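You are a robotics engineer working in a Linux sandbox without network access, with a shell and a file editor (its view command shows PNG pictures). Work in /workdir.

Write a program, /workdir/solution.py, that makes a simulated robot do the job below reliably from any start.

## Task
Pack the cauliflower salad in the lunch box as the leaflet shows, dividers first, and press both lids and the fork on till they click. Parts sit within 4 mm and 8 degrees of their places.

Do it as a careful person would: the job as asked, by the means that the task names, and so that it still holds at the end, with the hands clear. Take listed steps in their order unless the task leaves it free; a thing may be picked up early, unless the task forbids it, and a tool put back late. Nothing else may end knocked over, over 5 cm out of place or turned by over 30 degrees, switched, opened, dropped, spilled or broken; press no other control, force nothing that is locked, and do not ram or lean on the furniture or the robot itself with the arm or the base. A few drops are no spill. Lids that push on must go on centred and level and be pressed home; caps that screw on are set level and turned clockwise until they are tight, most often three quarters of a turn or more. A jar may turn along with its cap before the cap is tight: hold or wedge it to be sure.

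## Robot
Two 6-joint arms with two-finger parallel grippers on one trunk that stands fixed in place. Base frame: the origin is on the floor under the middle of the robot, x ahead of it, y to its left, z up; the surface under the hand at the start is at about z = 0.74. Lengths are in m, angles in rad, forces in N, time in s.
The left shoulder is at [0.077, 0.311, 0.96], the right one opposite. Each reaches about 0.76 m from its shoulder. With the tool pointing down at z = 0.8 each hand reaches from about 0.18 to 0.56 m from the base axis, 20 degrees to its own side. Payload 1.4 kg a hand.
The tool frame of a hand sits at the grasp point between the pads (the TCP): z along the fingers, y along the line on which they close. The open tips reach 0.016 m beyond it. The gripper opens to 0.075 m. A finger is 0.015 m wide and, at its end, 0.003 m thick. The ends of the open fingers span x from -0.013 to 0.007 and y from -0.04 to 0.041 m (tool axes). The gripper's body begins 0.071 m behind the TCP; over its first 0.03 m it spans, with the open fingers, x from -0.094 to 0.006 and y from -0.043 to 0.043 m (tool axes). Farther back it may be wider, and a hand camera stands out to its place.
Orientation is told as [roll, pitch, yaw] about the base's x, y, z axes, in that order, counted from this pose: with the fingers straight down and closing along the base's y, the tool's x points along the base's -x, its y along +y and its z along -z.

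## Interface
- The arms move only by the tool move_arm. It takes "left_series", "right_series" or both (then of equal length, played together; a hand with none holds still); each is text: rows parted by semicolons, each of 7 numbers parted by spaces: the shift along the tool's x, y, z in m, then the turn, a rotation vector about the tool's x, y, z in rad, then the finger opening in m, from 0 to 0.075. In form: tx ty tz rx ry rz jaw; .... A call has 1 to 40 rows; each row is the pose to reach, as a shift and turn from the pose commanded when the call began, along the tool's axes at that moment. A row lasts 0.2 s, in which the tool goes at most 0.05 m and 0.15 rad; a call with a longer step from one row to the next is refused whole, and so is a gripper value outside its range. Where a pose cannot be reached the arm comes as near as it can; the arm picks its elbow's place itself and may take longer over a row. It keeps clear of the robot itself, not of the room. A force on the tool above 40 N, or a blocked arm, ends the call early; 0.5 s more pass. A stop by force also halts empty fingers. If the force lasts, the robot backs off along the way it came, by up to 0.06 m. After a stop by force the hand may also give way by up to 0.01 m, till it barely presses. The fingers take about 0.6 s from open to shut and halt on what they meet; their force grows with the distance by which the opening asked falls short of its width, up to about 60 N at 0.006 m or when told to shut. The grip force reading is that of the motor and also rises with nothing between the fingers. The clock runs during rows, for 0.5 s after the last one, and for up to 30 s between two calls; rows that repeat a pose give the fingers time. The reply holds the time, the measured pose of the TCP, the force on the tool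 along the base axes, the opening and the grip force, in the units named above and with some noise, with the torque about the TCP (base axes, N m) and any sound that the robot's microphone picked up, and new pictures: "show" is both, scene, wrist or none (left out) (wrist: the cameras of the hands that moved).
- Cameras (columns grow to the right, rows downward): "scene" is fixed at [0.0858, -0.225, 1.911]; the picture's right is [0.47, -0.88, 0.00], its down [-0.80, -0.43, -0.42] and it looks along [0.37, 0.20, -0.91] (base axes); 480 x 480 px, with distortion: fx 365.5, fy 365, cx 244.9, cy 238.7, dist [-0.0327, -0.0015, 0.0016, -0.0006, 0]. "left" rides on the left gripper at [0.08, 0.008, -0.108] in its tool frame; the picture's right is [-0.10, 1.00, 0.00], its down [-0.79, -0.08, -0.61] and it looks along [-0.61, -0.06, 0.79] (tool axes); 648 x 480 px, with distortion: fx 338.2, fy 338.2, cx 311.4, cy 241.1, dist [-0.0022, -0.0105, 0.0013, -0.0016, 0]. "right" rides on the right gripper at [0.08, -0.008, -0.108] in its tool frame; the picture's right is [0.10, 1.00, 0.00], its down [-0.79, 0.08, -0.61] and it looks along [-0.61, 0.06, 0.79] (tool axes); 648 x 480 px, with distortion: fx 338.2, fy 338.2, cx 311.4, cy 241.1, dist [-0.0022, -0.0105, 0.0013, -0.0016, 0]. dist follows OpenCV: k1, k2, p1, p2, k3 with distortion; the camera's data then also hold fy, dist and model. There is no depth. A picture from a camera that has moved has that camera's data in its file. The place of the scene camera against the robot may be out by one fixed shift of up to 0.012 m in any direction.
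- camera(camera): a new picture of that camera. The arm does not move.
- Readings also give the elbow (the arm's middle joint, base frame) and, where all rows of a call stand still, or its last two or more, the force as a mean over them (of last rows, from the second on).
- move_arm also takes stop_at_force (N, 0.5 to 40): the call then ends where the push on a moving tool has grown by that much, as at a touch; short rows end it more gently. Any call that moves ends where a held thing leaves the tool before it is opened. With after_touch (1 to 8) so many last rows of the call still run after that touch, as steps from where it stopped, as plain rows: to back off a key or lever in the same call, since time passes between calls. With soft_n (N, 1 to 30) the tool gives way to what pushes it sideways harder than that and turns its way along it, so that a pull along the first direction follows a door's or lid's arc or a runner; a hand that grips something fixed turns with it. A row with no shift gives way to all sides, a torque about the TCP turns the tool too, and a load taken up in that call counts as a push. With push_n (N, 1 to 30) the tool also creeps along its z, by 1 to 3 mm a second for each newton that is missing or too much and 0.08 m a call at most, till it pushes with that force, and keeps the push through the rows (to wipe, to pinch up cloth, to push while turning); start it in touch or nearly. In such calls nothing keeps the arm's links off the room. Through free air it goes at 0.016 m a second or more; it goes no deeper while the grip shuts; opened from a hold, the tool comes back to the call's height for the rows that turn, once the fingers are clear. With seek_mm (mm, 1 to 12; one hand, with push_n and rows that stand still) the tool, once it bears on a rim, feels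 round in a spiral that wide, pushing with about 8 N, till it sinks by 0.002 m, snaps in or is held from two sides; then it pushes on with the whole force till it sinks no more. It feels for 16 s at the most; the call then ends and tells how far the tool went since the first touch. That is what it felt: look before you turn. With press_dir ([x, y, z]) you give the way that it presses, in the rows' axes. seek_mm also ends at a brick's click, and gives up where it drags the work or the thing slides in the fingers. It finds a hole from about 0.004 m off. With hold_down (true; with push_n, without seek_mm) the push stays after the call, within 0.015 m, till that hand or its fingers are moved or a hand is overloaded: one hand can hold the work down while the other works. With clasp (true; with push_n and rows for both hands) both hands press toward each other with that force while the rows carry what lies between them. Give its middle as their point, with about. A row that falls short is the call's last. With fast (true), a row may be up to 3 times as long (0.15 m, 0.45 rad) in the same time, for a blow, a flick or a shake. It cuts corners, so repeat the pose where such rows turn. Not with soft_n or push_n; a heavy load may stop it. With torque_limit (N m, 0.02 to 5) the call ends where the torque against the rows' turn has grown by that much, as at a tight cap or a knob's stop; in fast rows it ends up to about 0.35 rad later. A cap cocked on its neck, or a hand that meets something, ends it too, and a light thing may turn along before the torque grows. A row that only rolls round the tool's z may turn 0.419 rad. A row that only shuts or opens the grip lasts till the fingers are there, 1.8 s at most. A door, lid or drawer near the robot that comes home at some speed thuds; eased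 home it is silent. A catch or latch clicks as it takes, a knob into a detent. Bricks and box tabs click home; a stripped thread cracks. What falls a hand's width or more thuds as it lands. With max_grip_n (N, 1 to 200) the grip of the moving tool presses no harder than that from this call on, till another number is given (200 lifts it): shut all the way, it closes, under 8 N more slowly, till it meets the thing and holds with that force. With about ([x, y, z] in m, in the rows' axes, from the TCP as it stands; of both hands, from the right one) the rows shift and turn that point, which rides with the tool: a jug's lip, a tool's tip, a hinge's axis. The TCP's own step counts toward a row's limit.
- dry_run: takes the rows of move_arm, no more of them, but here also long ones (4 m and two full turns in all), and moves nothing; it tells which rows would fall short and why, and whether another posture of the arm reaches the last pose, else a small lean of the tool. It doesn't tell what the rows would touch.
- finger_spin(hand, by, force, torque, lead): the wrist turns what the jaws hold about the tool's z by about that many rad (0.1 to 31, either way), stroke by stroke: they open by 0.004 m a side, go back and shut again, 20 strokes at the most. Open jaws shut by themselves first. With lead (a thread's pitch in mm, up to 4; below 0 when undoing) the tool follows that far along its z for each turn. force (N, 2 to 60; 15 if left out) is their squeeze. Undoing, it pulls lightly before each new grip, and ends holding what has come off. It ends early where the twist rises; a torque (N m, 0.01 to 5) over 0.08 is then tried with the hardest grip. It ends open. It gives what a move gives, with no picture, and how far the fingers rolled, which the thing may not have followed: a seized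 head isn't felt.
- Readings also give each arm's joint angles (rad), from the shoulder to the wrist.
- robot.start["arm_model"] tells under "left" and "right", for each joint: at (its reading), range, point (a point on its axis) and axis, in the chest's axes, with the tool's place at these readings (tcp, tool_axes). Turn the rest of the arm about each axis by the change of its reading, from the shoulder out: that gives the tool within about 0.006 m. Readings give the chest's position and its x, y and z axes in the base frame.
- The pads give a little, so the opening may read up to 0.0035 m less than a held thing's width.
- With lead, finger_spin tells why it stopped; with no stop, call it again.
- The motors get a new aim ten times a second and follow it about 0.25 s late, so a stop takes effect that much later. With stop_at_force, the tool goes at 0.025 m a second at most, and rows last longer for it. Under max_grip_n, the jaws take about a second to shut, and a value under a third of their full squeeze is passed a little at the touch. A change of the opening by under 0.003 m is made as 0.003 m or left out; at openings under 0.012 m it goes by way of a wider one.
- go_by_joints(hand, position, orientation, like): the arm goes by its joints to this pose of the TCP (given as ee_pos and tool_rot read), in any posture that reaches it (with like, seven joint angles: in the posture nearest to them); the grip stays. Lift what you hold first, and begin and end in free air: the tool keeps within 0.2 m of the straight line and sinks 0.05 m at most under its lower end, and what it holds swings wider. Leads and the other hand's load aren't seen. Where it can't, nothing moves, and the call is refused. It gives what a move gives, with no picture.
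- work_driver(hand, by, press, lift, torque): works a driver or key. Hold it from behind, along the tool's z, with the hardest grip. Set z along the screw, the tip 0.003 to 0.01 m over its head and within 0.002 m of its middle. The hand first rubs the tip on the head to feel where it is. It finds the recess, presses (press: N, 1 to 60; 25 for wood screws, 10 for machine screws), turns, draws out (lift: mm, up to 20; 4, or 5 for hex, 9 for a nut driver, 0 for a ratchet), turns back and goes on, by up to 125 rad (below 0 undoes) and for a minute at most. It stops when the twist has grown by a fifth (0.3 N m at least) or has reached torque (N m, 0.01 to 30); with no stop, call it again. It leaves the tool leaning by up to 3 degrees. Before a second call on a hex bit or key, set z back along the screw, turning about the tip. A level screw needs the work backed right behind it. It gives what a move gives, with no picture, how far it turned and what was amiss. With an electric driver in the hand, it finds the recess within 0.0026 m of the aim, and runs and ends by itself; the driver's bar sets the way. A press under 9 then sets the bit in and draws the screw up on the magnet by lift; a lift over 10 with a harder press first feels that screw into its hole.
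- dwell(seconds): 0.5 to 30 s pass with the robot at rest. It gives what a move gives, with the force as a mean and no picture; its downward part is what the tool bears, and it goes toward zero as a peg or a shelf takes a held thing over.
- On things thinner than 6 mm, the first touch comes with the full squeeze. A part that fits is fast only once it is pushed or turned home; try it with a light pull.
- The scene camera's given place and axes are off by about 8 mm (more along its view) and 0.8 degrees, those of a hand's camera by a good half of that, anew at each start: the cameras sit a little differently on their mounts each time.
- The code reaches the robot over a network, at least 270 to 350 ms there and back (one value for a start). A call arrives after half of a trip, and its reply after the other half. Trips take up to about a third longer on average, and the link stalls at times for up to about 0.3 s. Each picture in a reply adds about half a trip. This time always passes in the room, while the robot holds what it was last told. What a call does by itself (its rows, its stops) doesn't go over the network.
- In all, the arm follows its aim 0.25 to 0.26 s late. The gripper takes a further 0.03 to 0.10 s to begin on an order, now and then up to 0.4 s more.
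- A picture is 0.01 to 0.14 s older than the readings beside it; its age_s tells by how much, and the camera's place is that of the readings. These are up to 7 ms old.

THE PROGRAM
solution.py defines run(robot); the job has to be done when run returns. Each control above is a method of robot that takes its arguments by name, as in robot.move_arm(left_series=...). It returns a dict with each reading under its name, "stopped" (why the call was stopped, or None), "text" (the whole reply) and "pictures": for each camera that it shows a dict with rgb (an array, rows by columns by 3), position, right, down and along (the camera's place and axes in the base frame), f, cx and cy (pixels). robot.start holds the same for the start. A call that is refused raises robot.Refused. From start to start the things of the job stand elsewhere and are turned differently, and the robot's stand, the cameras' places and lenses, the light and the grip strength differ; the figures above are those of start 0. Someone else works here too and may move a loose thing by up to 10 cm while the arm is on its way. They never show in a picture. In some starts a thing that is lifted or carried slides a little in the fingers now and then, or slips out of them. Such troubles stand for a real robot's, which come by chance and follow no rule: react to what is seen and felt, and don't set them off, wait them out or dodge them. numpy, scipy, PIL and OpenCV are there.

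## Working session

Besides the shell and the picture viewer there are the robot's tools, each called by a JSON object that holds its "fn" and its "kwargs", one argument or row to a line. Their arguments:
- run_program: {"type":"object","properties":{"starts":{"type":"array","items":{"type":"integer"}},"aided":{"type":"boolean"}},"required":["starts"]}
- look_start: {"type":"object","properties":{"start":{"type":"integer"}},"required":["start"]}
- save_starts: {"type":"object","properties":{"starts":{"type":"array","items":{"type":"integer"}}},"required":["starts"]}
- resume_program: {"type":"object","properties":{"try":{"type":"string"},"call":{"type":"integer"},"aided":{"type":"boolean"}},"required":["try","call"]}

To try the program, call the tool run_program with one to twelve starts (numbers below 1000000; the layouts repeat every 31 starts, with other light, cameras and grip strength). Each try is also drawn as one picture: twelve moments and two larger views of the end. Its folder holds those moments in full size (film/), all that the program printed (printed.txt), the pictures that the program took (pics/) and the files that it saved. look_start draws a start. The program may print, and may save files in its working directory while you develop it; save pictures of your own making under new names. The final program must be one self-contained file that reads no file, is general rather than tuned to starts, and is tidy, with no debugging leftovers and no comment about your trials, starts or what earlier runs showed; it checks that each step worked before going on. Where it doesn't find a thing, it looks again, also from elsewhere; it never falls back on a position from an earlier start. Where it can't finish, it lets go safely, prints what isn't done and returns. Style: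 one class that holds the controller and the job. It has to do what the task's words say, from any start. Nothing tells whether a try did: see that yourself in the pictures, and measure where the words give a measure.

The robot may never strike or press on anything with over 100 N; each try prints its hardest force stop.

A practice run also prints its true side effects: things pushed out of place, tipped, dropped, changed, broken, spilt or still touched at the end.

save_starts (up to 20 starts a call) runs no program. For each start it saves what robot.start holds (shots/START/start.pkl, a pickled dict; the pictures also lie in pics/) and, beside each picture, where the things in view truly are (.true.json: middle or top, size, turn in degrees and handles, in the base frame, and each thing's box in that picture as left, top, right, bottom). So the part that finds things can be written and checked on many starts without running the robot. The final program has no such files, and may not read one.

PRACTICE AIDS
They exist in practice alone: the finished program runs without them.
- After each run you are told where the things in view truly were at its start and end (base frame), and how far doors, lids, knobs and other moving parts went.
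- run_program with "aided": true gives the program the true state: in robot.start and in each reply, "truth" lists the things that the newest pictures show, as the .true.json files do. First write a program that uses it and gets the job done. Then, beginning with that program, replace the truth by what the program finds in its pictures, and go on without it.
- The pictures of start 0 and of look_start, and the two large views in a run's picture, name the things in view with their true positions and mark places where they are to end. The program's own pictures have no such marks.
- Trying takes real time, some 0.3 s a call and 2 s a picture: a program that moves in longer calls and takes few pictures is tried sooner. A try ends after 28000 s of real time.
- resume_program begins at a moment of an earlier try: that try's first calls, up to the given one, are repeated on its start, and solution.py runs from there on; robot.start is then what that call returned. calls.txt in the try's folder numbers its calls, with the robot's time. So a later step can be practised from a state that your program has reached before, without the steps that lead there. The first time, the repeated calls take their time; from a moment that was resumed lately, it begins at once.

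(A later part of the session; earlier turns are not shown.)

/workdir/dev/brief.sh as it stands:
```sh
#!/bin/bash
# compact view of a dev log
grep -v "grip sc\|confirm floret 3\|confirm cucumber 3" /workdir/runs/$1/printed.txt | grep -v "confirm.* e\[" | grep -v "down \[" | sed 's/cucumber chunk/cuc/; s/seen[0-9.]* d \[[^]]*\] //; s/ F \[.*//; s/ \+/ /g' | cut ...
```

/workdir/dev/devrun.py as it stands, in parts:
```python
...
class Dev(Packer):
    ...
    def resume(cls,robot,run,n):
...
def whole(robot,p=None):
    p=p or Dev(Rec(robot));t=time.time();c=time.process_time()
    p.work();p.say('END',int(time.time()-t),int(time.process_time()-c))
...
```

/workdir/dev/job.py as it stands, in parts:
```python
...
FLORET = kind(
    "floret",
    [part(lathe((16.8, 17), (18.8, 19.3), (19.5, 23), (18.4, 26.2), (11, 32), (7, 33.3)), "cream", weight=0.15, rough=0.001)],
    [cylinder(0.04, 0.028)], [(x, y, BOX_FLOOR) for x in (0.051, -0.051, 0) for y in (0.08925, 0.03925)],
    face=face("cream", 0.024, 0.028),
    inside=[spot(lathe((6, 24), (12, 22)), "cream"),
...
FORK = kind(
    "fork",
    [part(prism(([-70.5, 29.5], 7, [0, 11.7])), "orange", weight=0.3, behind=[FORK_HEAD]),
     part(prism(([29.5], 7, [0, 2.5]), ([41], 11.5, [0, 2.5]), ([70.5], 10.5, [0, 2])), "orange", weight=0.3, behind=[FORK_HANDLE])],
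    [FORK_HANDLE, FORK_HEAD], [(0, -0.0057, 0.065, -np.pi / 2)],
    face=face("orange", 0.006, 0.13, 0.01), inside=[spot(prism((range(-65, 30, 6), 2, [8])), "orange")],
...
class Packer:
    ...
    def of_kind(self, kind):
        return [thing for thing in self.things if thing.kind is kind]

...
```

{"fn": "resume_program", "kwargs": {
  "try": "039_start15",
  "call": 753,
  "aided": true
}}

```text
start 15: the program crashed; ended at 1745 s after 0 calls; force stops 0; side effects: none; picture: runs/040_start15/film.png
truly, at the start (base frame, m): lunch box middle [0.503, -0.128, 0.765], turned -90.0 degrees; divider middle [0.368, -0.398, 0.767], turned -70.0 degrees; divider middle [0.409, -0.384, 0.767], turned -70.0 degrees; raw floret middle [0.653, 0.371, 0.757], turned -122.0 degrees; raw floret middle [0.516, 0.288, 0.765], turned -168.0 degrees; raw floret middle [0.47, 0.383, 0.757], turned -42.0 degrees; raw floret middle [0.544, 0.037, 0.757], turned -176.0 degrees; raw floret middle [0.563, 0.379, 0.757], turned 30.0 degrees; raw floret middle [0.428, 0.07, 0.757], turned -174.0 degrees; cucumber chunk middle [0.46, 0.149, 0.76], turned 114.0 degrees; cucumber chunk middle [0.348, 0.118, 0.752], turned -105.0 degrees; cucumber chunk middle [0.589, 0.176, 0.76], turned -146.0 degrees; sweet corn cup middle [0.348, 0.005, 0.759], turned -113.0 degrees; dressing pot middle [0.346, 0.193, 0.758], turned 152.0 degrees; dressing pot lid middle [0.37, 0.349, 0.746], turned 97.0 degrees; lunch box lid middle [0.59, -0.5, 0.754], turned -89.0 degrees
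truly, at the end (base frame, m): lunch box middle [0.498, -0.126, 0.765], turned -89.0 degrees; divider middle [0.5, -0.172, 0.766], turned 1.0 degrees; divider middle [0.498, -0.115, 0.766], turned 1.0 degrees; raw floret middle [0.497, -0.085, 0.761], turned 150.0 degrees; raw floret middle [0.445, -0.038, 0.761], turned 179.0 degrees; raw floret middle [0.497, -0.038, 0.761], turned -55.0 degrees; raw floret middle [0.547, -0.036, 0.761], turned -157.0 degrees; raw floret middle [0.445, -0.087, 0.761], turned 30.0 degrees; raw floret middle [0.548, -0.087, 0.761], turned -173.0 degrees; cucumber chunk middle [0.55, -0.142, 0.756], turned 160.0 degrees; cucumber chunk middle [0.449, -0.143, 0.756], turned -15.0 degrees; cucumber chunk middle [0.498, -0.143, 0.756], turned -56.0 degrees; sweet corn cup middle [0.461, -0.207, 0.763], turned -23.0 degrees; dressing pot middle [0.539, -0.205, 0.762], turned -164.0 degrees; dressing pot lid middle [0.539, -0.205, 0.778], turned -143.0 degrees; lunch box lid middle [0.498, -0.126, 0.797], turned -89.0 degrees
Traceback (most recent call last):
  File "solution.py", line 9, in run
    whole(robot,p)
    ~~~~~^^^^^^^^^
  File "/workdir/dev/devrun.py", line 119, in whole
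    p.work();p.say('END',int(time.time()-t),int(time.process_time()-c))
    ~~~~~~^^
  File "/workdir/dev/job.py", line 1938, in work
    self.pack(kind)
    ~~~~~~~~~^^^^^^
  File "solution.py", line 8, in <lambda>
    p.pack=lambda k: pack(k) if k is FORK else None
                     ~~~~^^^
  File "/workdir/dev/devrun.py", line 84, in pack
    s.save();super().pack(kind);s.say('DONE',kind.name)
    ~~~~~~^^
  File "/workdir/dev/devrun.py", line 86, in save
    pickle.dump({k:v for k,v in s.__dict__.items() if k not in('robot','drops','stage') and not k.startswith(('last_','all_'))},open('ck%d.pkl'%s.robot.n,'wb'))
    ~~~~~~~~~~~^^^^^^^^^^^^^^^^^^^^^^^^^^^^^^^^^^^^^^^^^^^^^^^^^^^^^^^^^^^^^^^^^^^^^^^^^^^^^^^^^^^^^^^^^^^^^^^^^^^^^^^^^^^^^^^^^^^^^^^^^^^^^^^^^^^^^^^^^^^^^^^^^
AttributeError: Can't get local object 'run.<locals>.<lambda>'
```

```bash
cd /workdir; cat >> dev/devrun.py <<'EOF'
def only(*kinds):
    class Part(Dev):
        def review(s): pass
        def pack(s,kind):
            if kind in kinds: super().pack(kind)
    return Part
EOF
sed -i 's/if kind in kinds:/if any(kind is k for k in kinds):/' dev/devrun.py
cat > solution.py <<'EOF'
import sys; sys.path.insert(0,'/workdir/dev')
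from devrun import *
def run(robot):
    p=only(FORK).resume(robot,'039_start15',753)
    p.of_kind(FORK)[0].sure=False;p.of_kind(FORK)[0].tries=0
    whole(robot,p)
EOF
tail -8 dev/devrun.py
```

```text
    p=p or Dev(Rec(robot));t=time.time();c=time.process_time()
    p.work();p.say('END',int(time.time()-t),int(time.process_time()-c))
def only(*kinds):
    class Part(Dev):
        def review(s): pass
        def pack(s,kind):
            if any(kind is k for k in kinds): super().pack(kind)
    return Part
```

{"fn": "resume_program", "kwargs": {
  "try": "039_start15",
  "call": 753,
  "aided": true
}}

```text
start 15: the program ran to its end; ended at 1958 s after 82 calls; force stops 0; side effects: none; picture: runs/041_start15/film.png
truly, at the start (base frame, m): lunch box middle [0.503, -0.128, 0.765], turned -90.0 degrees; divider middle [0.368, -0.398, 0.767], turned -70.0 degrees; divider middle [0.409, -0.384, 0.767], turned -70.0 degrees; raw floret middle [0.653, 0.371, 0.757], turned -122.0 degrees; raw floret middle [0.516, 0.288, 0.765], turned -168.0 degrees; raw floret middle [0.47, 0.383, 0.757], turned -42.0 degrees; raw floret middle [0.544, 0.037, 0.757], turned -176.0 degrees; raw floret middle [0.563, 0.379, 0.757], turned 30.0 degrees; raw floret middle [0.428, 0.07, 0.757], turned -174.0 degrees; cucumber chunk middle [0.46, 0.149, 0.76], turned 114.0 degrees; cucumber chunk middle [0.348, 0.118, 0.752], turned -105.0 degrees; cucumber chunk middle [0.589, 0.176, 0.76], turned -146.0 degrees; sweet corn cup middle [0.348, 0.005, 0.759], turned -113.0 degrees; dressing pot middle [0.346, 0.193, 0.758], turned 152.0 degrees; dressing pot lid middle [0.37, 0.349, 0.746], turned 97.0 degrees; lunch box lid middle [0.59, -0.5, 0.754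], turned -89.0 degrees
truly, at the end (base frame, m): lunch box middle [0.498, -0.126, 0.765], turned -89.0 degrees; divider middle [0.5, -0.172, 0.766], turned 1.0 degrees; divider middle [0.498, -0.115, 0.766], turned 1.0 degrees; raw floret middle [0.497, -0.085, 0.761], turned 150.0 degrees; raw floret middle [0.445, -0.037, 0.761], turned 179.0 degrees; raw floret middle [0.497, -0.038, 0.761], turned -55.0 degrees; raw floret middle [0.547, -0.036, 0.761], turned -157.0 degrees; raw floret middle [0.445, -0.087, 0.761], turned 30.0 degrees; raw floret middle [0.548, -0.087, 0.761], turned -173.0 degrees; cucumber chunk middle [0.55, -0.142, 0.756], turned 160.0 degrees; cucumber chunk middle [0.498, -0.143, 0.756], turned -56.0 degrees; sweet corn cup middle [0.461, -0.207, 0.763], turned -23.0 degrees; dressing pot middle [0.539, -0.205, 0.762], turned -164.0 degrees; dressing pot lid middle [0.539, -0.205, 0.778], turned -143.0 degrees; lunch box lid middle [0.498, -0.126, 0.797], turned -89.0 degrees; picnic fork middle [0.498, -0.131, 0.812], turned -90.0 degrees
753 STUDY fork [ 0.501 -0.134]
759   studied [0.07, 0.08, 0.67, 0.66, 0.62, 0.58, 0.82, 0.61, 0.51, 0.48, 0.54, 0.51, 0.39] est[-0.5, -1.9, 0.3] t90
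759 PICK fork [ 0.493 -0.134] right cost6.5 [0.39 0.  ]
761   confirm fork 1 sc0.99 seen0.37 d [-0.7, 1.8, 0.2] est[-1.2, -0.1, 0.5] t90
772   down [-1.1, -0.5, -0.5] [0.9, 0.5, 0.3] att [90.0, 14.0, 0.0] F [-9.0, -5.0, -0.0]
776   grip sc0.95 seen0.38 w 11.3 d [0.3, 0.2, -1.3] [-0.0, 0.0, -0.1] 
782   down [0.1, -0.6, 1.4] [-0.0, 0.1, -0.2] att [102.0, 10.0, -52.0] F [-2.0, -5.0, 3.0]
784 STUDY fork [0.388 0.   ]
791   studied [0.88, 0.51, 0.65, 0.79, 0.65, 0.68, 0.63, 0.53, 0.5, 0.53, 0.5, 0.49] 
791 PICK fork [ 0.388 -0.001] right cost0.8 direct
794   confirm fork 1 sc0.99 seen0.50 d [-2.1, -0.6, -0.4] 
801   down [1.4, 1.4, 1.2] [1.0, -0.4, -0.3] att [85.0, 7.0, -0.0] F [-1.0, -2.0, 2.0]
805   grip sc1.00 seen0.40 w 13.1 d [-0.2, 0.3, 2.0] [-0.0, 0.2, 0.0] 
811   down [-0.4, -0.8, 0.6] [0.1, -0.1, -0.1] att [91.0, 9.0, -4.0] F [2.0, 1.0, 4.0]
811   let go est[-0.8, -0.8, 1.9] t4 F [2.0, 1.0, 4.0]
813 INSPECT 1
819   confirm fork 3 sc0.78 seen0.78 d [0.5, 0.0, -0.1] est[0.3, 0.1, -0.1] t2
819 PRESS fork
822   confirm fork 1 sc0.77 seen0.79 d [0.0, -0.2, 0.2] est[0.3, -0.2, 0.1] t2
828   down [0.0, -0.3, 3.6] [-1.1, -0.9, -0.1] att [1.0, 11.0, -0.0] F [1.0, 0.0, 6.0]
   ! 832 move_arm ['heard: snap']
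834   pressed 13 True
834 DONE fork
The lunch box is packed and shut, with the fork on it.
835 END 175 8
```

```bash
cd /workdir; ./dev/brief.sh 039_start14 | sed -n '/^2[0-9][0-9] /p' | head -30; cat > solution.py <<'EOF'
import sys; sys.path.insert(0,'/workdir/dev')
from devrun import *
def run(robot):
    p=only(FLORET).resume(robot,'039_start14',244)
    whole(robot,p)
EOF
```

```text
212 let go est[1.1, -2.1, 7.4] t0
215 confirm floret 1 sc0.60 est[-3.7, 1.1, 0.0] t0 TRUE[-5.4, 1.4, 0.3] t0
215 INSPECT 1
223 PICK floret [ 0.574 -0.027] left cost2.6 direct
226 confirm floret 1 sc0.92 est[-5.9, 0.1, -0.0] t0 TRUE[-5.3, 1.2, 0.3] t0
237 PICK FAILED w 0.0
237 STUDY floret [ 0.572 -0.026]
244 admit [('floret', 0.63), ('floret', 0.62)] []
244 admit [('floret', 0.53), ('floret', 0.4), ('floret', 0.21), ('floret', 0.29), ('floret', 0.19), ('floret',
244 studied [0.12, 0.12, 0.1, 0.07, 0.07, 0.05, 0.1, 0.09, 0.07] est[2.7, -4.9, 0.6] t67 TRUE[5.9, -5.6, -1.7]
244 NO PLAN floret [ 0.569 -0.032 0.755] 67.2
244 PICK floret [0.571 0.021] left cost3.2 [0.46 0.08]
247 confirm floret 1 sc0.90 est[-2.7, 0.3, -0.0] t0 TRUE[-1.5, 0.1, 0.3] t0
272 STUDY floret [ 0.568 -0.032]
279 admit [('floret', 0.67), ('floret', 0.52)] []
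279 admit [('floret', 0.31), ('floret', 0.47), ('floret', 0.2)] []
279 studied [0.05, 0.02] est[3.4, -5.1, -0.4] t69 TRUE[5.9, -5.7, -1.7] t66
279 NO PLAN floret [ 0.569 -0.032 0.754] 69.4
279 STUDY floret [ 0.569 -0.032]
285 admit [('floret', 0.65), ('floret', 0.5)] []
285 admit [('floret', 0.36), ('floret', 0.45), ('floret', 0.19)] []
285 studied [0.03, 0.01] est[3.4, -5.1, -0.5] t70 TRUE[5.9, -5.7, -1.7] t66
285 NO PLAN floret [ 0.568 -0.032 0.755] 71.0
285 STUDY floret [ 0.568 -0.032]
291 studied [0.49, 0.72, 0.68, 0.39, 0.22, 0.28, 0.36, 0.29, 0.23, 0.28] est[3.3, -5.1, -0.4] t72 TRUE[5.9, -5
291 NO PLAN floret [ 0.568 -0.033 0.755] 72.1
291 STUDY floret [ 0.568 -0.033]
297 studied [0.49, 0.71, 0.68, 0.4, 0.23, 0.28, 0.37, 0.31, 0.23, 0.31] est[3.2, -5.2, -0.3] t73 TRUE[5.9, -5.
297 NO PLAN floret [ 0.568 -0.032 0.755] 73.0
297 STUDY floret [ 0.568 -0.032]
```

{"fn": "resume_program", "kwargs": {
  "try": "039_start14",
  "call": 244,
  "aided": true
}}

```text
start 14: the program ran to its end; ended at 3120 s after 932 calls; force stops 0; side effects: none; picture: runs/042_start14/film.png
truly, at the start (base frame, m): lunch box middle [0.536, -0.075, 0.765], turned -81.0 degrees; divider middle [0.415, -0.371, 0.767], turned -111.0 degrees; divider middle [0.456, -0.387, 0.767], turned -111.0 degrees; raw floret middle [0.522, 0.333, 0.765], turned -90.0 degrees; raw floret middle [0.598, 0.185, 0.765], turned 148.0 degrees; raw floret middle [0.534, 0.423, 0.757], turned 25.0 degrees; raw floret middle [0.534, 0.234, 0.765], turned -87.0 degrees; raw floret middle [0.598, 0.257, 0.765], turned 98.0 degrees; raw floret middle [0.57, 0.099, 0.757], turned -4.0 degrees; cucumber chunk middle [0.389, 0.055, 0.752], turned -144.0 degrees; cucumber chunk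 middle [0.642, 0.4, 0.752], turned -117.0 degrees; cucumber chunk middle [0.677, 0.234, 0.76], turned -44.0 degrees; sweet corn cup middle [0.424, 0.156, 0.759], turned 22.0 degrees; dressing pot middle [0.405, 0.285, 0.758], turned -11.0 degrees; dressing pot lid middle [0.402, 0.367, 0.746], turned 161.0 degrees; lunch box lid middle [0.615, -0.466, 0.754], turned -95.0 degrees
truly, at the end (base frame, m): lunch box middle [0.559, -0.066, 0.765], turned -89.0 degrees; divider middle [0.558, -0.055, 0.766], turned -179.0 degrees; divider middle [0.559, -0.112, 0.766], turned -178.0 degrees; raw floret middle [0.509, -0.028, 0.761], turned -90.0 degrees; raw floret middle [0.444, 0.029, 0.757], turned 62.0 degrees; raw floret middle [0.547, 0.004, 0.76], turned 31.0 degrees; raw floret middle [0.606, -0.024, 0.761], turned -68.0 degrees; raw floret middle [0.504, 0.022, 0.761], turned 97.0 degrees; raw floret middle [0.605, 0.025, 0.761], turned 15.0 degrees; cucumber chunk middle [0.389, 0.055, 0.752], turned -144.0 degrees; cucumber chunk middle [0.642, 0.4, 0.752], turned -117.0 degrees; cucumber chunk middle [0.677, 0.234, 0.76], turned -44.0 degrees; sweet corn cup middle [0.424, 0.156, 0.759], turned 22.0 degrees; dressing pot middle [0.405, 0.285, 0.758], turned -11.0 degrees; dressing pot lid middle [0.402, 0.367, 0.746], turned 161.0 degrees; lunch box lid middle [0.615, -0.466, 0.754], turned -95.0 degrees
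.21), ('floret', 0.16), ('floret', 0.2), ('floret', 0.2)] []
1112   studied [0.06, 0.05] est[39.8, -20.1, 0.3] t67 TRUE[40.9, -19.0, -0.7] t64
1112 NO PLAN floret [0.531 0.006 0.754] 67.7
1112 SLIDE top_strokes est[39.8, -20.1, 0.3] t67 TRUE[40.9, -19.0, -0.7] t64
1116   confirm floret 1 sc0.76 seen1.00 d [-0.1, 0.4, 0.0] est[39.7, -19.7, 0.3] t67 TRUE[40.6, -19.0, -0.7] t64
1125   down [7.2, 4.7, 19.5] [2.0, -1.0, 0.4] att [35.0, 30.0, 0.0] F [-2.0, -1.0, 2.0]
1126   slid to est[39.7, -19.7, 0.3] t67
1126 STUDY floret [0.53  0.007]
1133   studied [0.48, 0.72, 0.61, 0.26, 0.2, 0.38, 0.33, 0.31, 0.24, 0.52] est[40.5, -19.7, -0.2] t69 TRUE[40.9, -19.0, -0.7] t64
1133 NO PLAN floret [0.532 0.007 0.754] 69.3
1133 SLIDE top_strokes est[40.5, -19.7, -0.2] t69 TRUE[40.9, -19.0, -0.7] t64
1137   confirm floret 1 sc0.70 seen1.00 d [0.1, 1.0, 0.1] est[40.5, -18.7, -0.1] t69 TRUE[40.6, -19.0, -0.7] t64
1146   down [6.3, 3.8, 16.9] [2.2, -1.3, 0.1] att [45.0, 30.0, -0.0] F [7.0, 4.0, -1.0]
1148   slid to est[26.8, 9.6, -0.0] t69
1148 STUDY floret [ 0.569 -0.012]
1154   admit [('floret', 0.75), ('floret', 0.68), ('floret', 0.59), ('floret', 0.64), ('floret', 0.56)] [('floret', 'e[-1.7, -1.6, 1.5] t66/64')]
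1154   studied [0.52, 0.45, 0.4, 0.48, 0.31, 0.39, 0.55, 0.56, 0.5] est[26.8, 9.6, -0.0] t69 TRUE[48.0, 1.6, 0.3] t0
1154 STUDY floret [0.53  0.004]
1161   admit [('floret', 0.61), ('floret', 0.51), ('floret', 0.6), ('floret', 0.54), ('floret', 0.58), ('floret', 0.63)] []
1161   admit [('floret', 0.24), ('floret', 0.37), ('floret', 0.51), ('floret', 0.34), ('floret', 0.41), ('floret', 0.4), ('floret', 0.16), ('floret', 0.25), ('floret', 0.15), ('floret', 0.28), ('floret', 0.19), ('floret', 0.19), ('floret', 0.26), ('floret', 0.16), ('floret', 0.21), ('floret', 0.16), ('floret', 0.21), ('floret', 0.16), ('floret', 0.18), ('floret', 0.16)] []
1161   studied [0.09, 0.11, 0.08, 0.08, 0.07, 0.1, 0.16, 0.11, 0.09] est[39.7, -20.1, 0.5] t67 TRUE[40.9, -19.0, -0.7] t64
1161 NO PLAN floret [0.531 0.006 0.754] 67.5
1161 SLIDE top_strokes est[39.7, -20.1, 0.5] t67 TRUE[40.9, -19.0, -0.7] t64
1165   confirm floret 1 sc0.72 seen0.94 d [0.1, 0.4, 0.0] est[39.9, -19.7, 0.5] t67 TRUE[40.7, -19.0, -0.7] t64
1174   down [6.3, 3.9, 19.0] [1.3, -1.2, 0.7] att [30.0, 30.0, 0.0] F [-2.0, -1.0, 2.0]
1175   slid to est[39.9, -19.7, 0.5] t67
Stopped: a floret is not in its place
Not done: floret, cucumber chunk, corn cup, dressing pot, dressing pot lid, lunch box lid, fork
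1176 END 1938 304
```

```bash
cd /workdir; grep -v "admit\|grip sc" runs/042_start14/printed.txt | sed 's/seen[0-9.]* d \[[^]]*\] //; s/ \+/ /g; s/studied \[[^]]*\]/studied/' | grep -v "confirm floret 3" | cut -c1-130 | head -150
```

```text
244 NO PLAN floret [ 0.569 -0.032 0.755] 67.2
244 SLIDE top_strokes est[2.7, -4.9, 0.6] t67 TRUE[5.9, -5.6, -1.7] t66
248 confirm floret 1 sc0.47 est[2.3, -4.9, 0.6] t67 TRUE[5.7, -5.3, -1.7] t66
257 down [4.0, -1.8, 2.2] [-0.9, -1.3, -0.0] att [-65.0, 45.0, 0.0] F [4.0, -1.0, 2.0]
259 slid to est[24.1, -7.1, 0.5] t67
259 STUDY floret [ 0.539 -0.039]
266 studied est[31.0, 3.7, 0.2] t68 TRUE[33.9, 3.0, -1.7] t66
266 NO PLAN floret [ 0.545 -0.025 0.755] 68.4
266 SLIDE top_strokes est[31.0, 3.7, 0.2] t68 TRUE[33.9, 3.0, -1.7] t66
269 confirm floret 1 sc0.75 est[30.9, 3.6, 0.3] t68 TRUE[34.0, 2.9, -1.7] t66
278 down [5.4, 3.5, 16.2] [0.8, -1.2, 0.5] att [5.0, 30.0, 0.0] F [3.0, 2.0, -1.0]
280 slid to est[5.0, 3.8, 0.2] t68
280 STUDY floret [ 0.518 -0.03 ]
286 studied est[5.0, 3.8, 0.2] t68 TRUE[32.9, 3.2, -1.7] t66
286 STUDY floret [ 0.543 -0.027]
292 studied est[30.7, 4.0, -0.1] t68 TRUE[33.0, 3.1, -1.7] t66
292 NO PLAN floret [ 0.542 -0.025 0.754] 68.6
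292 SLIDE top_strokes est[30.7, 4.0, -0.1] t68 TRUE[33.0, 3.1, -1.7] t66
295 confirm floret 1 sc0.87 est[30.8, 3.8, 0.0] t68 TRUE[33.0, 3.1, -1.7] t66
306 down [2.5, 1.5, 2.9] [0.2, -0.3, -0.1] att [5.0, 30.0, 0.0] F [-8.0, -5.0, 1.0]
308 slid to est[7.8, 8.0, 0.0] t68
308 STUDY floret [ 0.521 -0.024]
314 studied est[12.8, 11.9, 0.5] t0 TRUE[13.9, 11.2, 0.3] t0
314 PICK floret [ 0.54 -0.021] right cost2.7 direct
316 confirm floret 1 sc0.93 est[13.3, 12.4, 0.5] t0 TRUE[14.1, 11.2, 0.3] t0
326 down [9.4, 5.5, 9.1] [-0.6, -1.9, -0.8] att [105.0, 15.0, -26.0] F [0.0, 0.0, 3.0]
328 PICK FAILED w 51.6
328 STUDY floret [ 0.539 -0.02 ]
334 studied est[21.3, 13.3, 0.3] t0 TRUE[22.2, 13.0, 0.3] t0
334 PICK floret [ 0.55 -0.018] right cost3.1 direct
336 confirm floret 1 sc0.89 est[21.2, 13.7, 0.3] t0 TRUE[22.3, 13.0, 0.3] t0
346 down [2.6, 7.6, 17.5] [-0.3, -3.2, -0.2] att [60.0, 15.0, -26.0] F [0.0, 0.0, 2.0]
348 PICK FAILED w 47.5
348 STUDY floret [ 0.548 -0.019]
354 studied est[22.1, 12.6, 0.1] t0 TRUE[23.0, 11.9, 0.3] t0
354 PICK floret [ 0.55 -0.019] left cost3.4 direct
357 confirm floret 1 sc0.91 est[22.5, 13.6, 0.2] t0 TRUE[23.1, 11.8, 0.3] t0
366 down [2.0, -1.6, 2.2] [-0.2, -0.3, -0.1] att [-90.0, 15.0, 26.0] F [-5.0, 3.0, 1.0]
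388 down [5.9, -3.9, 7.2] [-2.2, -0.4, -0.8] att [-126.0, 15.0, 26.0] F [-5.0, 3.0, 1.0]
392 let go est[-1.5, 0.5, 3.1] t1 F [7.0, -4.0, -2.0]
395 confirm floret 1 sc0.24 est[-0.0, 0.0, -0.0] t0 TRUE[-9.7, 1.2, 0.3] t0
395 INSPECT 1
403 PICK floret [ 0.572 -0.029] right cost2.8 direct
405 confirm floret 1 sc0.92 est[-9.0, 1.7, -0.3] t0 TRUE[-9.5, 0.9, 0.3] t0
416 down [-0.7, 0.3, 2.1] [-1.8, -1.1, -0.3] att [84.0, 15.0, -26.0] F [-8.0, -5.0, 2.0]
444 down [5.3, 3.3, 6.0] [1.1, -1.5, 0.2] att [82.0, 13.0, -25.0] F [-3.0, -2.0, 1.0]
466 down [8.2, 5.3, 11.9] [1.0, -2.1, -0.3] att [79.0, 13.0, -25.0] F [-3.0, -2.0, -0.0]
467 PUT FAILED
469 box sh0.36 -1.7 z 1.1 e [-9.4, -2.0]
481 HELD UP [5.1, 4.8, 22.0] F [4.0, 2.0, 1.0]
482 PUT FAILED
493 down [2.7, 3.1, 2.0] [0.8, 0.7, -0.6] att [59.0, 13.0, -26.0] F [-1.0, 0.0, 2.0]
495 STUDY floret [0.438 0.02 ]
502 studied e[0.0, -1.5, -0.2] t0/0
502 PICK floret [0.533 0.236] left cost5.3 direct
504 confirm floret 1 sc0.85 e[0.4, 2.0, -0.5] t0/0
515 down [0.7, 0.4, 1.5] [0.4, -0.1, 0.1] att [-75.0, 45.0, 6.0] F [-2.0, 0.0, 2.0]
539 down [-0.6, -0.3, 0.7] [0.1, -0.7, -0.3] att [-58.0, 44.0, 6.0] F [8.0, -3.0, -2.0]
540 let go est[-0.2, 0.4, 2.0] t0 F [6.0, -2.0, -2.0]
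543 confirm floret 1 sc0.81 est[-1.9, 0.1, -0.2] t0 TRUE[-2.6, 1.2, 0.3] t0
543 PICK floret [0.597 0.257] left cost4.3 direct
545 confirm floret 1 sc0.91 e[-0.9, 1.0, -1.7] t0/0
553 down [3.2, -0.7, 3.8] [1.5, -1.0, 0.2] att [0.0, 22.0, 11.0] F [-9.0, 1.0, 1.0]
571 down [0.7, -0.6, 1.2] [0.6, -0.6, 0.3] att [1.0, 23.0, 11.0] F [-2.0, 1.0, 2.0]
575 let go est[-0.3, 0.5, -1.1] t0 F [2.0, -1.0, 0.0]
578 confirm floret 1 sc0.94 est[-0.7, -0.4, -0.0] t0 TRUE[0.4, 0.1, 0.3] t0
578 PICK floret [0.522 0.333] left cost3.3 direct
580 confirm floret 1 sc0.93 e[-0.2, 0.9, -0.2] t0/0
591 down [1.7, 0.6, 0.7] [-0.7, 0.0, 0.2] att [-0.0, 15.0, -11.0] F [-1.0, 0.0, 2.0]
618 down [0.6, -0.5, 0.5] [-0.1, 0.3, -0.4] att [1.0, 15.0, -11.0] F [-0.0, 0.0, 2.0]
619 let go est[0.6, -0.2, 1.5] t0 F [-5.0, 3.0, 1.0]
622 confirm floret 1 sc0.91 est[0.8, -0.1, 0.1] t0 TRUE[1.9, -1.1, 0.3] t0
622 PICK floret [0.533 0.422] left cost1.4 direct
624 confirm floret 1 sc0.89 e[-0.6, 1.1, -0.1] t0/0
631 down [0.6, 0.8, 2.6] [1.4, 0.4, -0.1] att [-60.0, 22.0, 11.0] F [3.0, 1.0, -3.0]
643 down [1.0, -0.8, 1.6] [-0.2, -0.3, 0.1] att [-88.0, 21.0, 11.0] F [1.0, -0.0, 2.0]
646 let go est[0.1, 0.2, 0.7] t0 F [-0.0, 1.0, 2.0]
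649 confirm floret 1 sc0.94 est[-2.4, -0.6, 0.0] t0 TRUE[-2.6, -2.1, 0.3] t0
649 INSPECT 1
655 PICK floret [0.554 0.022] left cost3.1 direct
657 confirm floret 1 sc0.95 est[-2.6, -1.2, -0.2] t0 TRUE[-2.7, -2.1, 0.3] t0
668 down [3.6, -1.6, 3.5] [-0.8, -0.6, 0.0] att [-88.0, 30.0, 6.0] F [-9.0, 3.0, 1.0]
 ! 670 move_arm ['stopped in row 12 (left hand): the held thing left the tool; the commanded pose is now the measured one']
672 PICK FAILED w 0.0
672 STUDY floret [0.562 0.021]
678 studied est[11.4, -1.9, 1.8] t66 TRUE[14.2, -2.6, 0.3] t61
678 NO PLAN floret [0.554 0.022 0.755] 66.2
678 SLIDE top_strokes est[11.4, -1.9, 1.8] t66 TRUE[14.2, -2.6, 0.3] t61
681 confirm floret 1 sc0.63 est[11.6, -2.1, 1.9] t66 TRUE[14.5, -2.6, 0.3] t61
691 down [0.2, 0.4, 0.5] [-0.3, -0.3, 0.5] att [-40.0, 30.0, -0.0] F [-11.0, 5.0, 1.0]
693 slid to est[-9.3, 22.4, 1.9] t66
693 STUDY floret [ 0.532 -0.003]
700 studied est[39.2, -20.2, 0.9] t67 TRUE[40.7, -19.0, -0.7] t64
700 NO PLAN floret [0.53 0.003 0.755] 67.6
700 SLIDE top_strokes est[39.2, -20.2, 0.9] t67 TRUE[40.7, -19.0, -0.7] t64
703 confirm floret 1 sc0.63 est[38.2, -20.8, 0.7] t67 TRUE[40.8, -19.0, -0.7] t64
714 down [8.3, 5.4, 8.8] [2.1, -1.2, 0.4] att [10.0, 30.0, 0.0] F [2.0, 1.0, 2.0]
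716 slid to est[23.5, 6.0, 0.7] t67
716 STUDY floret [ 0.567 -0.018]
722 studied est[23.5, 6.0, 0.7] t67 TRUE[48.0, 1.6, 0.3] t0
722 STUDY floret [0.53 0.004]
729 studied est[39.2, -20.1, 0.3] t67 TRUE[40.8, -19.0, -0.7] t64
729 NO PLAN floret [0.531 0.006 0.754] 67.5
729 SLIDE top_strokes est[39.2, -20.1, 0.3] t67 TRUE[40.8, -19.0, -0.7] t64
733 confirm floret 1 sc0.68 est[39.3, -20.1, 0.4] t67 TRUE[40.8, -19.0, -0.7] t64
743 down [7.1, 4.5, 17.6] [2.2, -0.7, 0.0] att [15.0, 30.0, 0.0] F [1.0, 1.0, 1.0]
745 slid to est[25.3, 8.7, 0.4] t67
745 STUDY floret [ 0.566 -0.014]
751 studied est[25.3, 8.7, 0.4] t67 TRUE[48.0, 1.6, 0.3] t0
751 STUDY floret [0.53 0.004]
758 studied est[39.2, -20.1, 0.4] t67 TRUE[40.9, -19.0, -0.7] t64
758 NO PLAN floret [0.531 0.006 0.754] 67.7
758 SLIDE top_strokes est[39.2, -20.1, 0.4] t67 TRUE[40.9, -19.0, -0.7] t64
762 confirm floret 1 sc0.73 est[39.2, -20.2, 0.4] t67 TRUE[40.9, -19.0, -0.7] t64
772 down [5.2, 2.8, 17.4] [2.1, -0.4, -0.0] att [20.0, 30.0, 0.0] F [-1.0, -1.0, 2.0]
774 slid to est[23.5, 7.6, 0.5] t67
774 STUDY floret [ 0.564 -0.014]
780 studied est[23.5, 7.6, 0.5] t68 TRUE[48.0, 1.6, 0.3] t0
780 STUDY floret [0.53 0.004]
787 studied est[39.3, -20.0, 0.3] t67 TRUE[40.8, -19.0, -0.7] t64
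787 NO PLAN floret [0.531 0.006 0.754] 67.5
787 SLIDE top_strokes est[39.3, -20.0, 0.3] t67 TRUE[40.8, -19.0, -0.7] t64
791 confirm floret 1 sc0.76 est[39.2, -20.0, 0.3] t67 TRUE[40.8, -19.0, -0.7] t64
799 down [5.8, 3.6, 18.7] [1.8, -0.5, 0.8] att [20.0, 30.0, 0.0] F [1.0, 1.0, 2.0]
800 slid to est[39.2, -20.0, 0.3] t67
800 STUDY floret [0.529 0.007]
807 studied est[40.1, -19.6, -0.2] t68 TRUE[40.8, -19.0, -0.7] t64
807 NO PLAN floret [0.531 0.007 0.754] 68.7
807 SLIDE top_strokes est[40.1, -19.6, -0.2] t68 TRUE[40.8, -19.0, -0.7] t64
811 confirm floret 1 sc0.70 est[39.8, -19.0, -0.1] t68 TRUE[40.5, -19.0, -0.7] t64
821 down [2.8, 1.0, 16.0] [1.6, 0.1, 0.2] att [40.0, 30.0, 0.0] F [-5.0, -3.0, 1.0]
823 slid to est[26.3, 8.4, -0.0] t68
823 STUDY floret [ 0.568 -0.014]
829 studied est[26.3, 8.4, -0.0] t68 TRUE[48.0, 1.6, 0.3] t0
829 STUDY floret [0.531 0.004]
836 studied est[39.2, -20.1, 0.5] t67 TRUE[40.8, -19.0, -0.7] t64
836 NO PLAN floret [0.531 0.006 0.754] 67.6
836 SLIDE top_strokes est[39.2, -20.1, 0.5] t67 TRUE[40.8, -19.0, -0.7] t64
840 confirm floret 1 sc0.71 est[39.2, -20.1, 0.5] t67 TRUE[40.8, -19.0, -0.7] t64
851 down [11.1, 8.0, 9.9] [3.3, -2.4, 0.6] att [15.0, 30.0, 0.0] F [3.0, 3.0, 2.0]
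853 slid to est[25.0, 9.3, 0.5] t67
853 STUDY floret [ 0.565 -0.013]
859 studied est[25.0, 9.3, 0.5] t67 TRUE[48.0, 1.6, 0.3] t0
859 STUDY floret [0.53 0.004]
866 studied est[39.6, -20.2, 0.4] t67 TRUE[40.8, -19.0, -0.7] t64
866 NO PLAN floret [0.531 0.006 0.754] 67.3
866 SLIDE top_strokes est[39.6, -20.2, 0.4] t67 TRUE[40.8, -19.0, -0.7] t64
870 confirm floret 1 sc0.72 est[39.9, -19.6, 0.4] t67 TRUE[40.7, -19.0, -0.7] t64
874 HELD UP [9.5, 4.8, 31.8] F [1.0, 0.0, 2.0]
875 slid to est[39.9, -19.6, 0.4] t67
```

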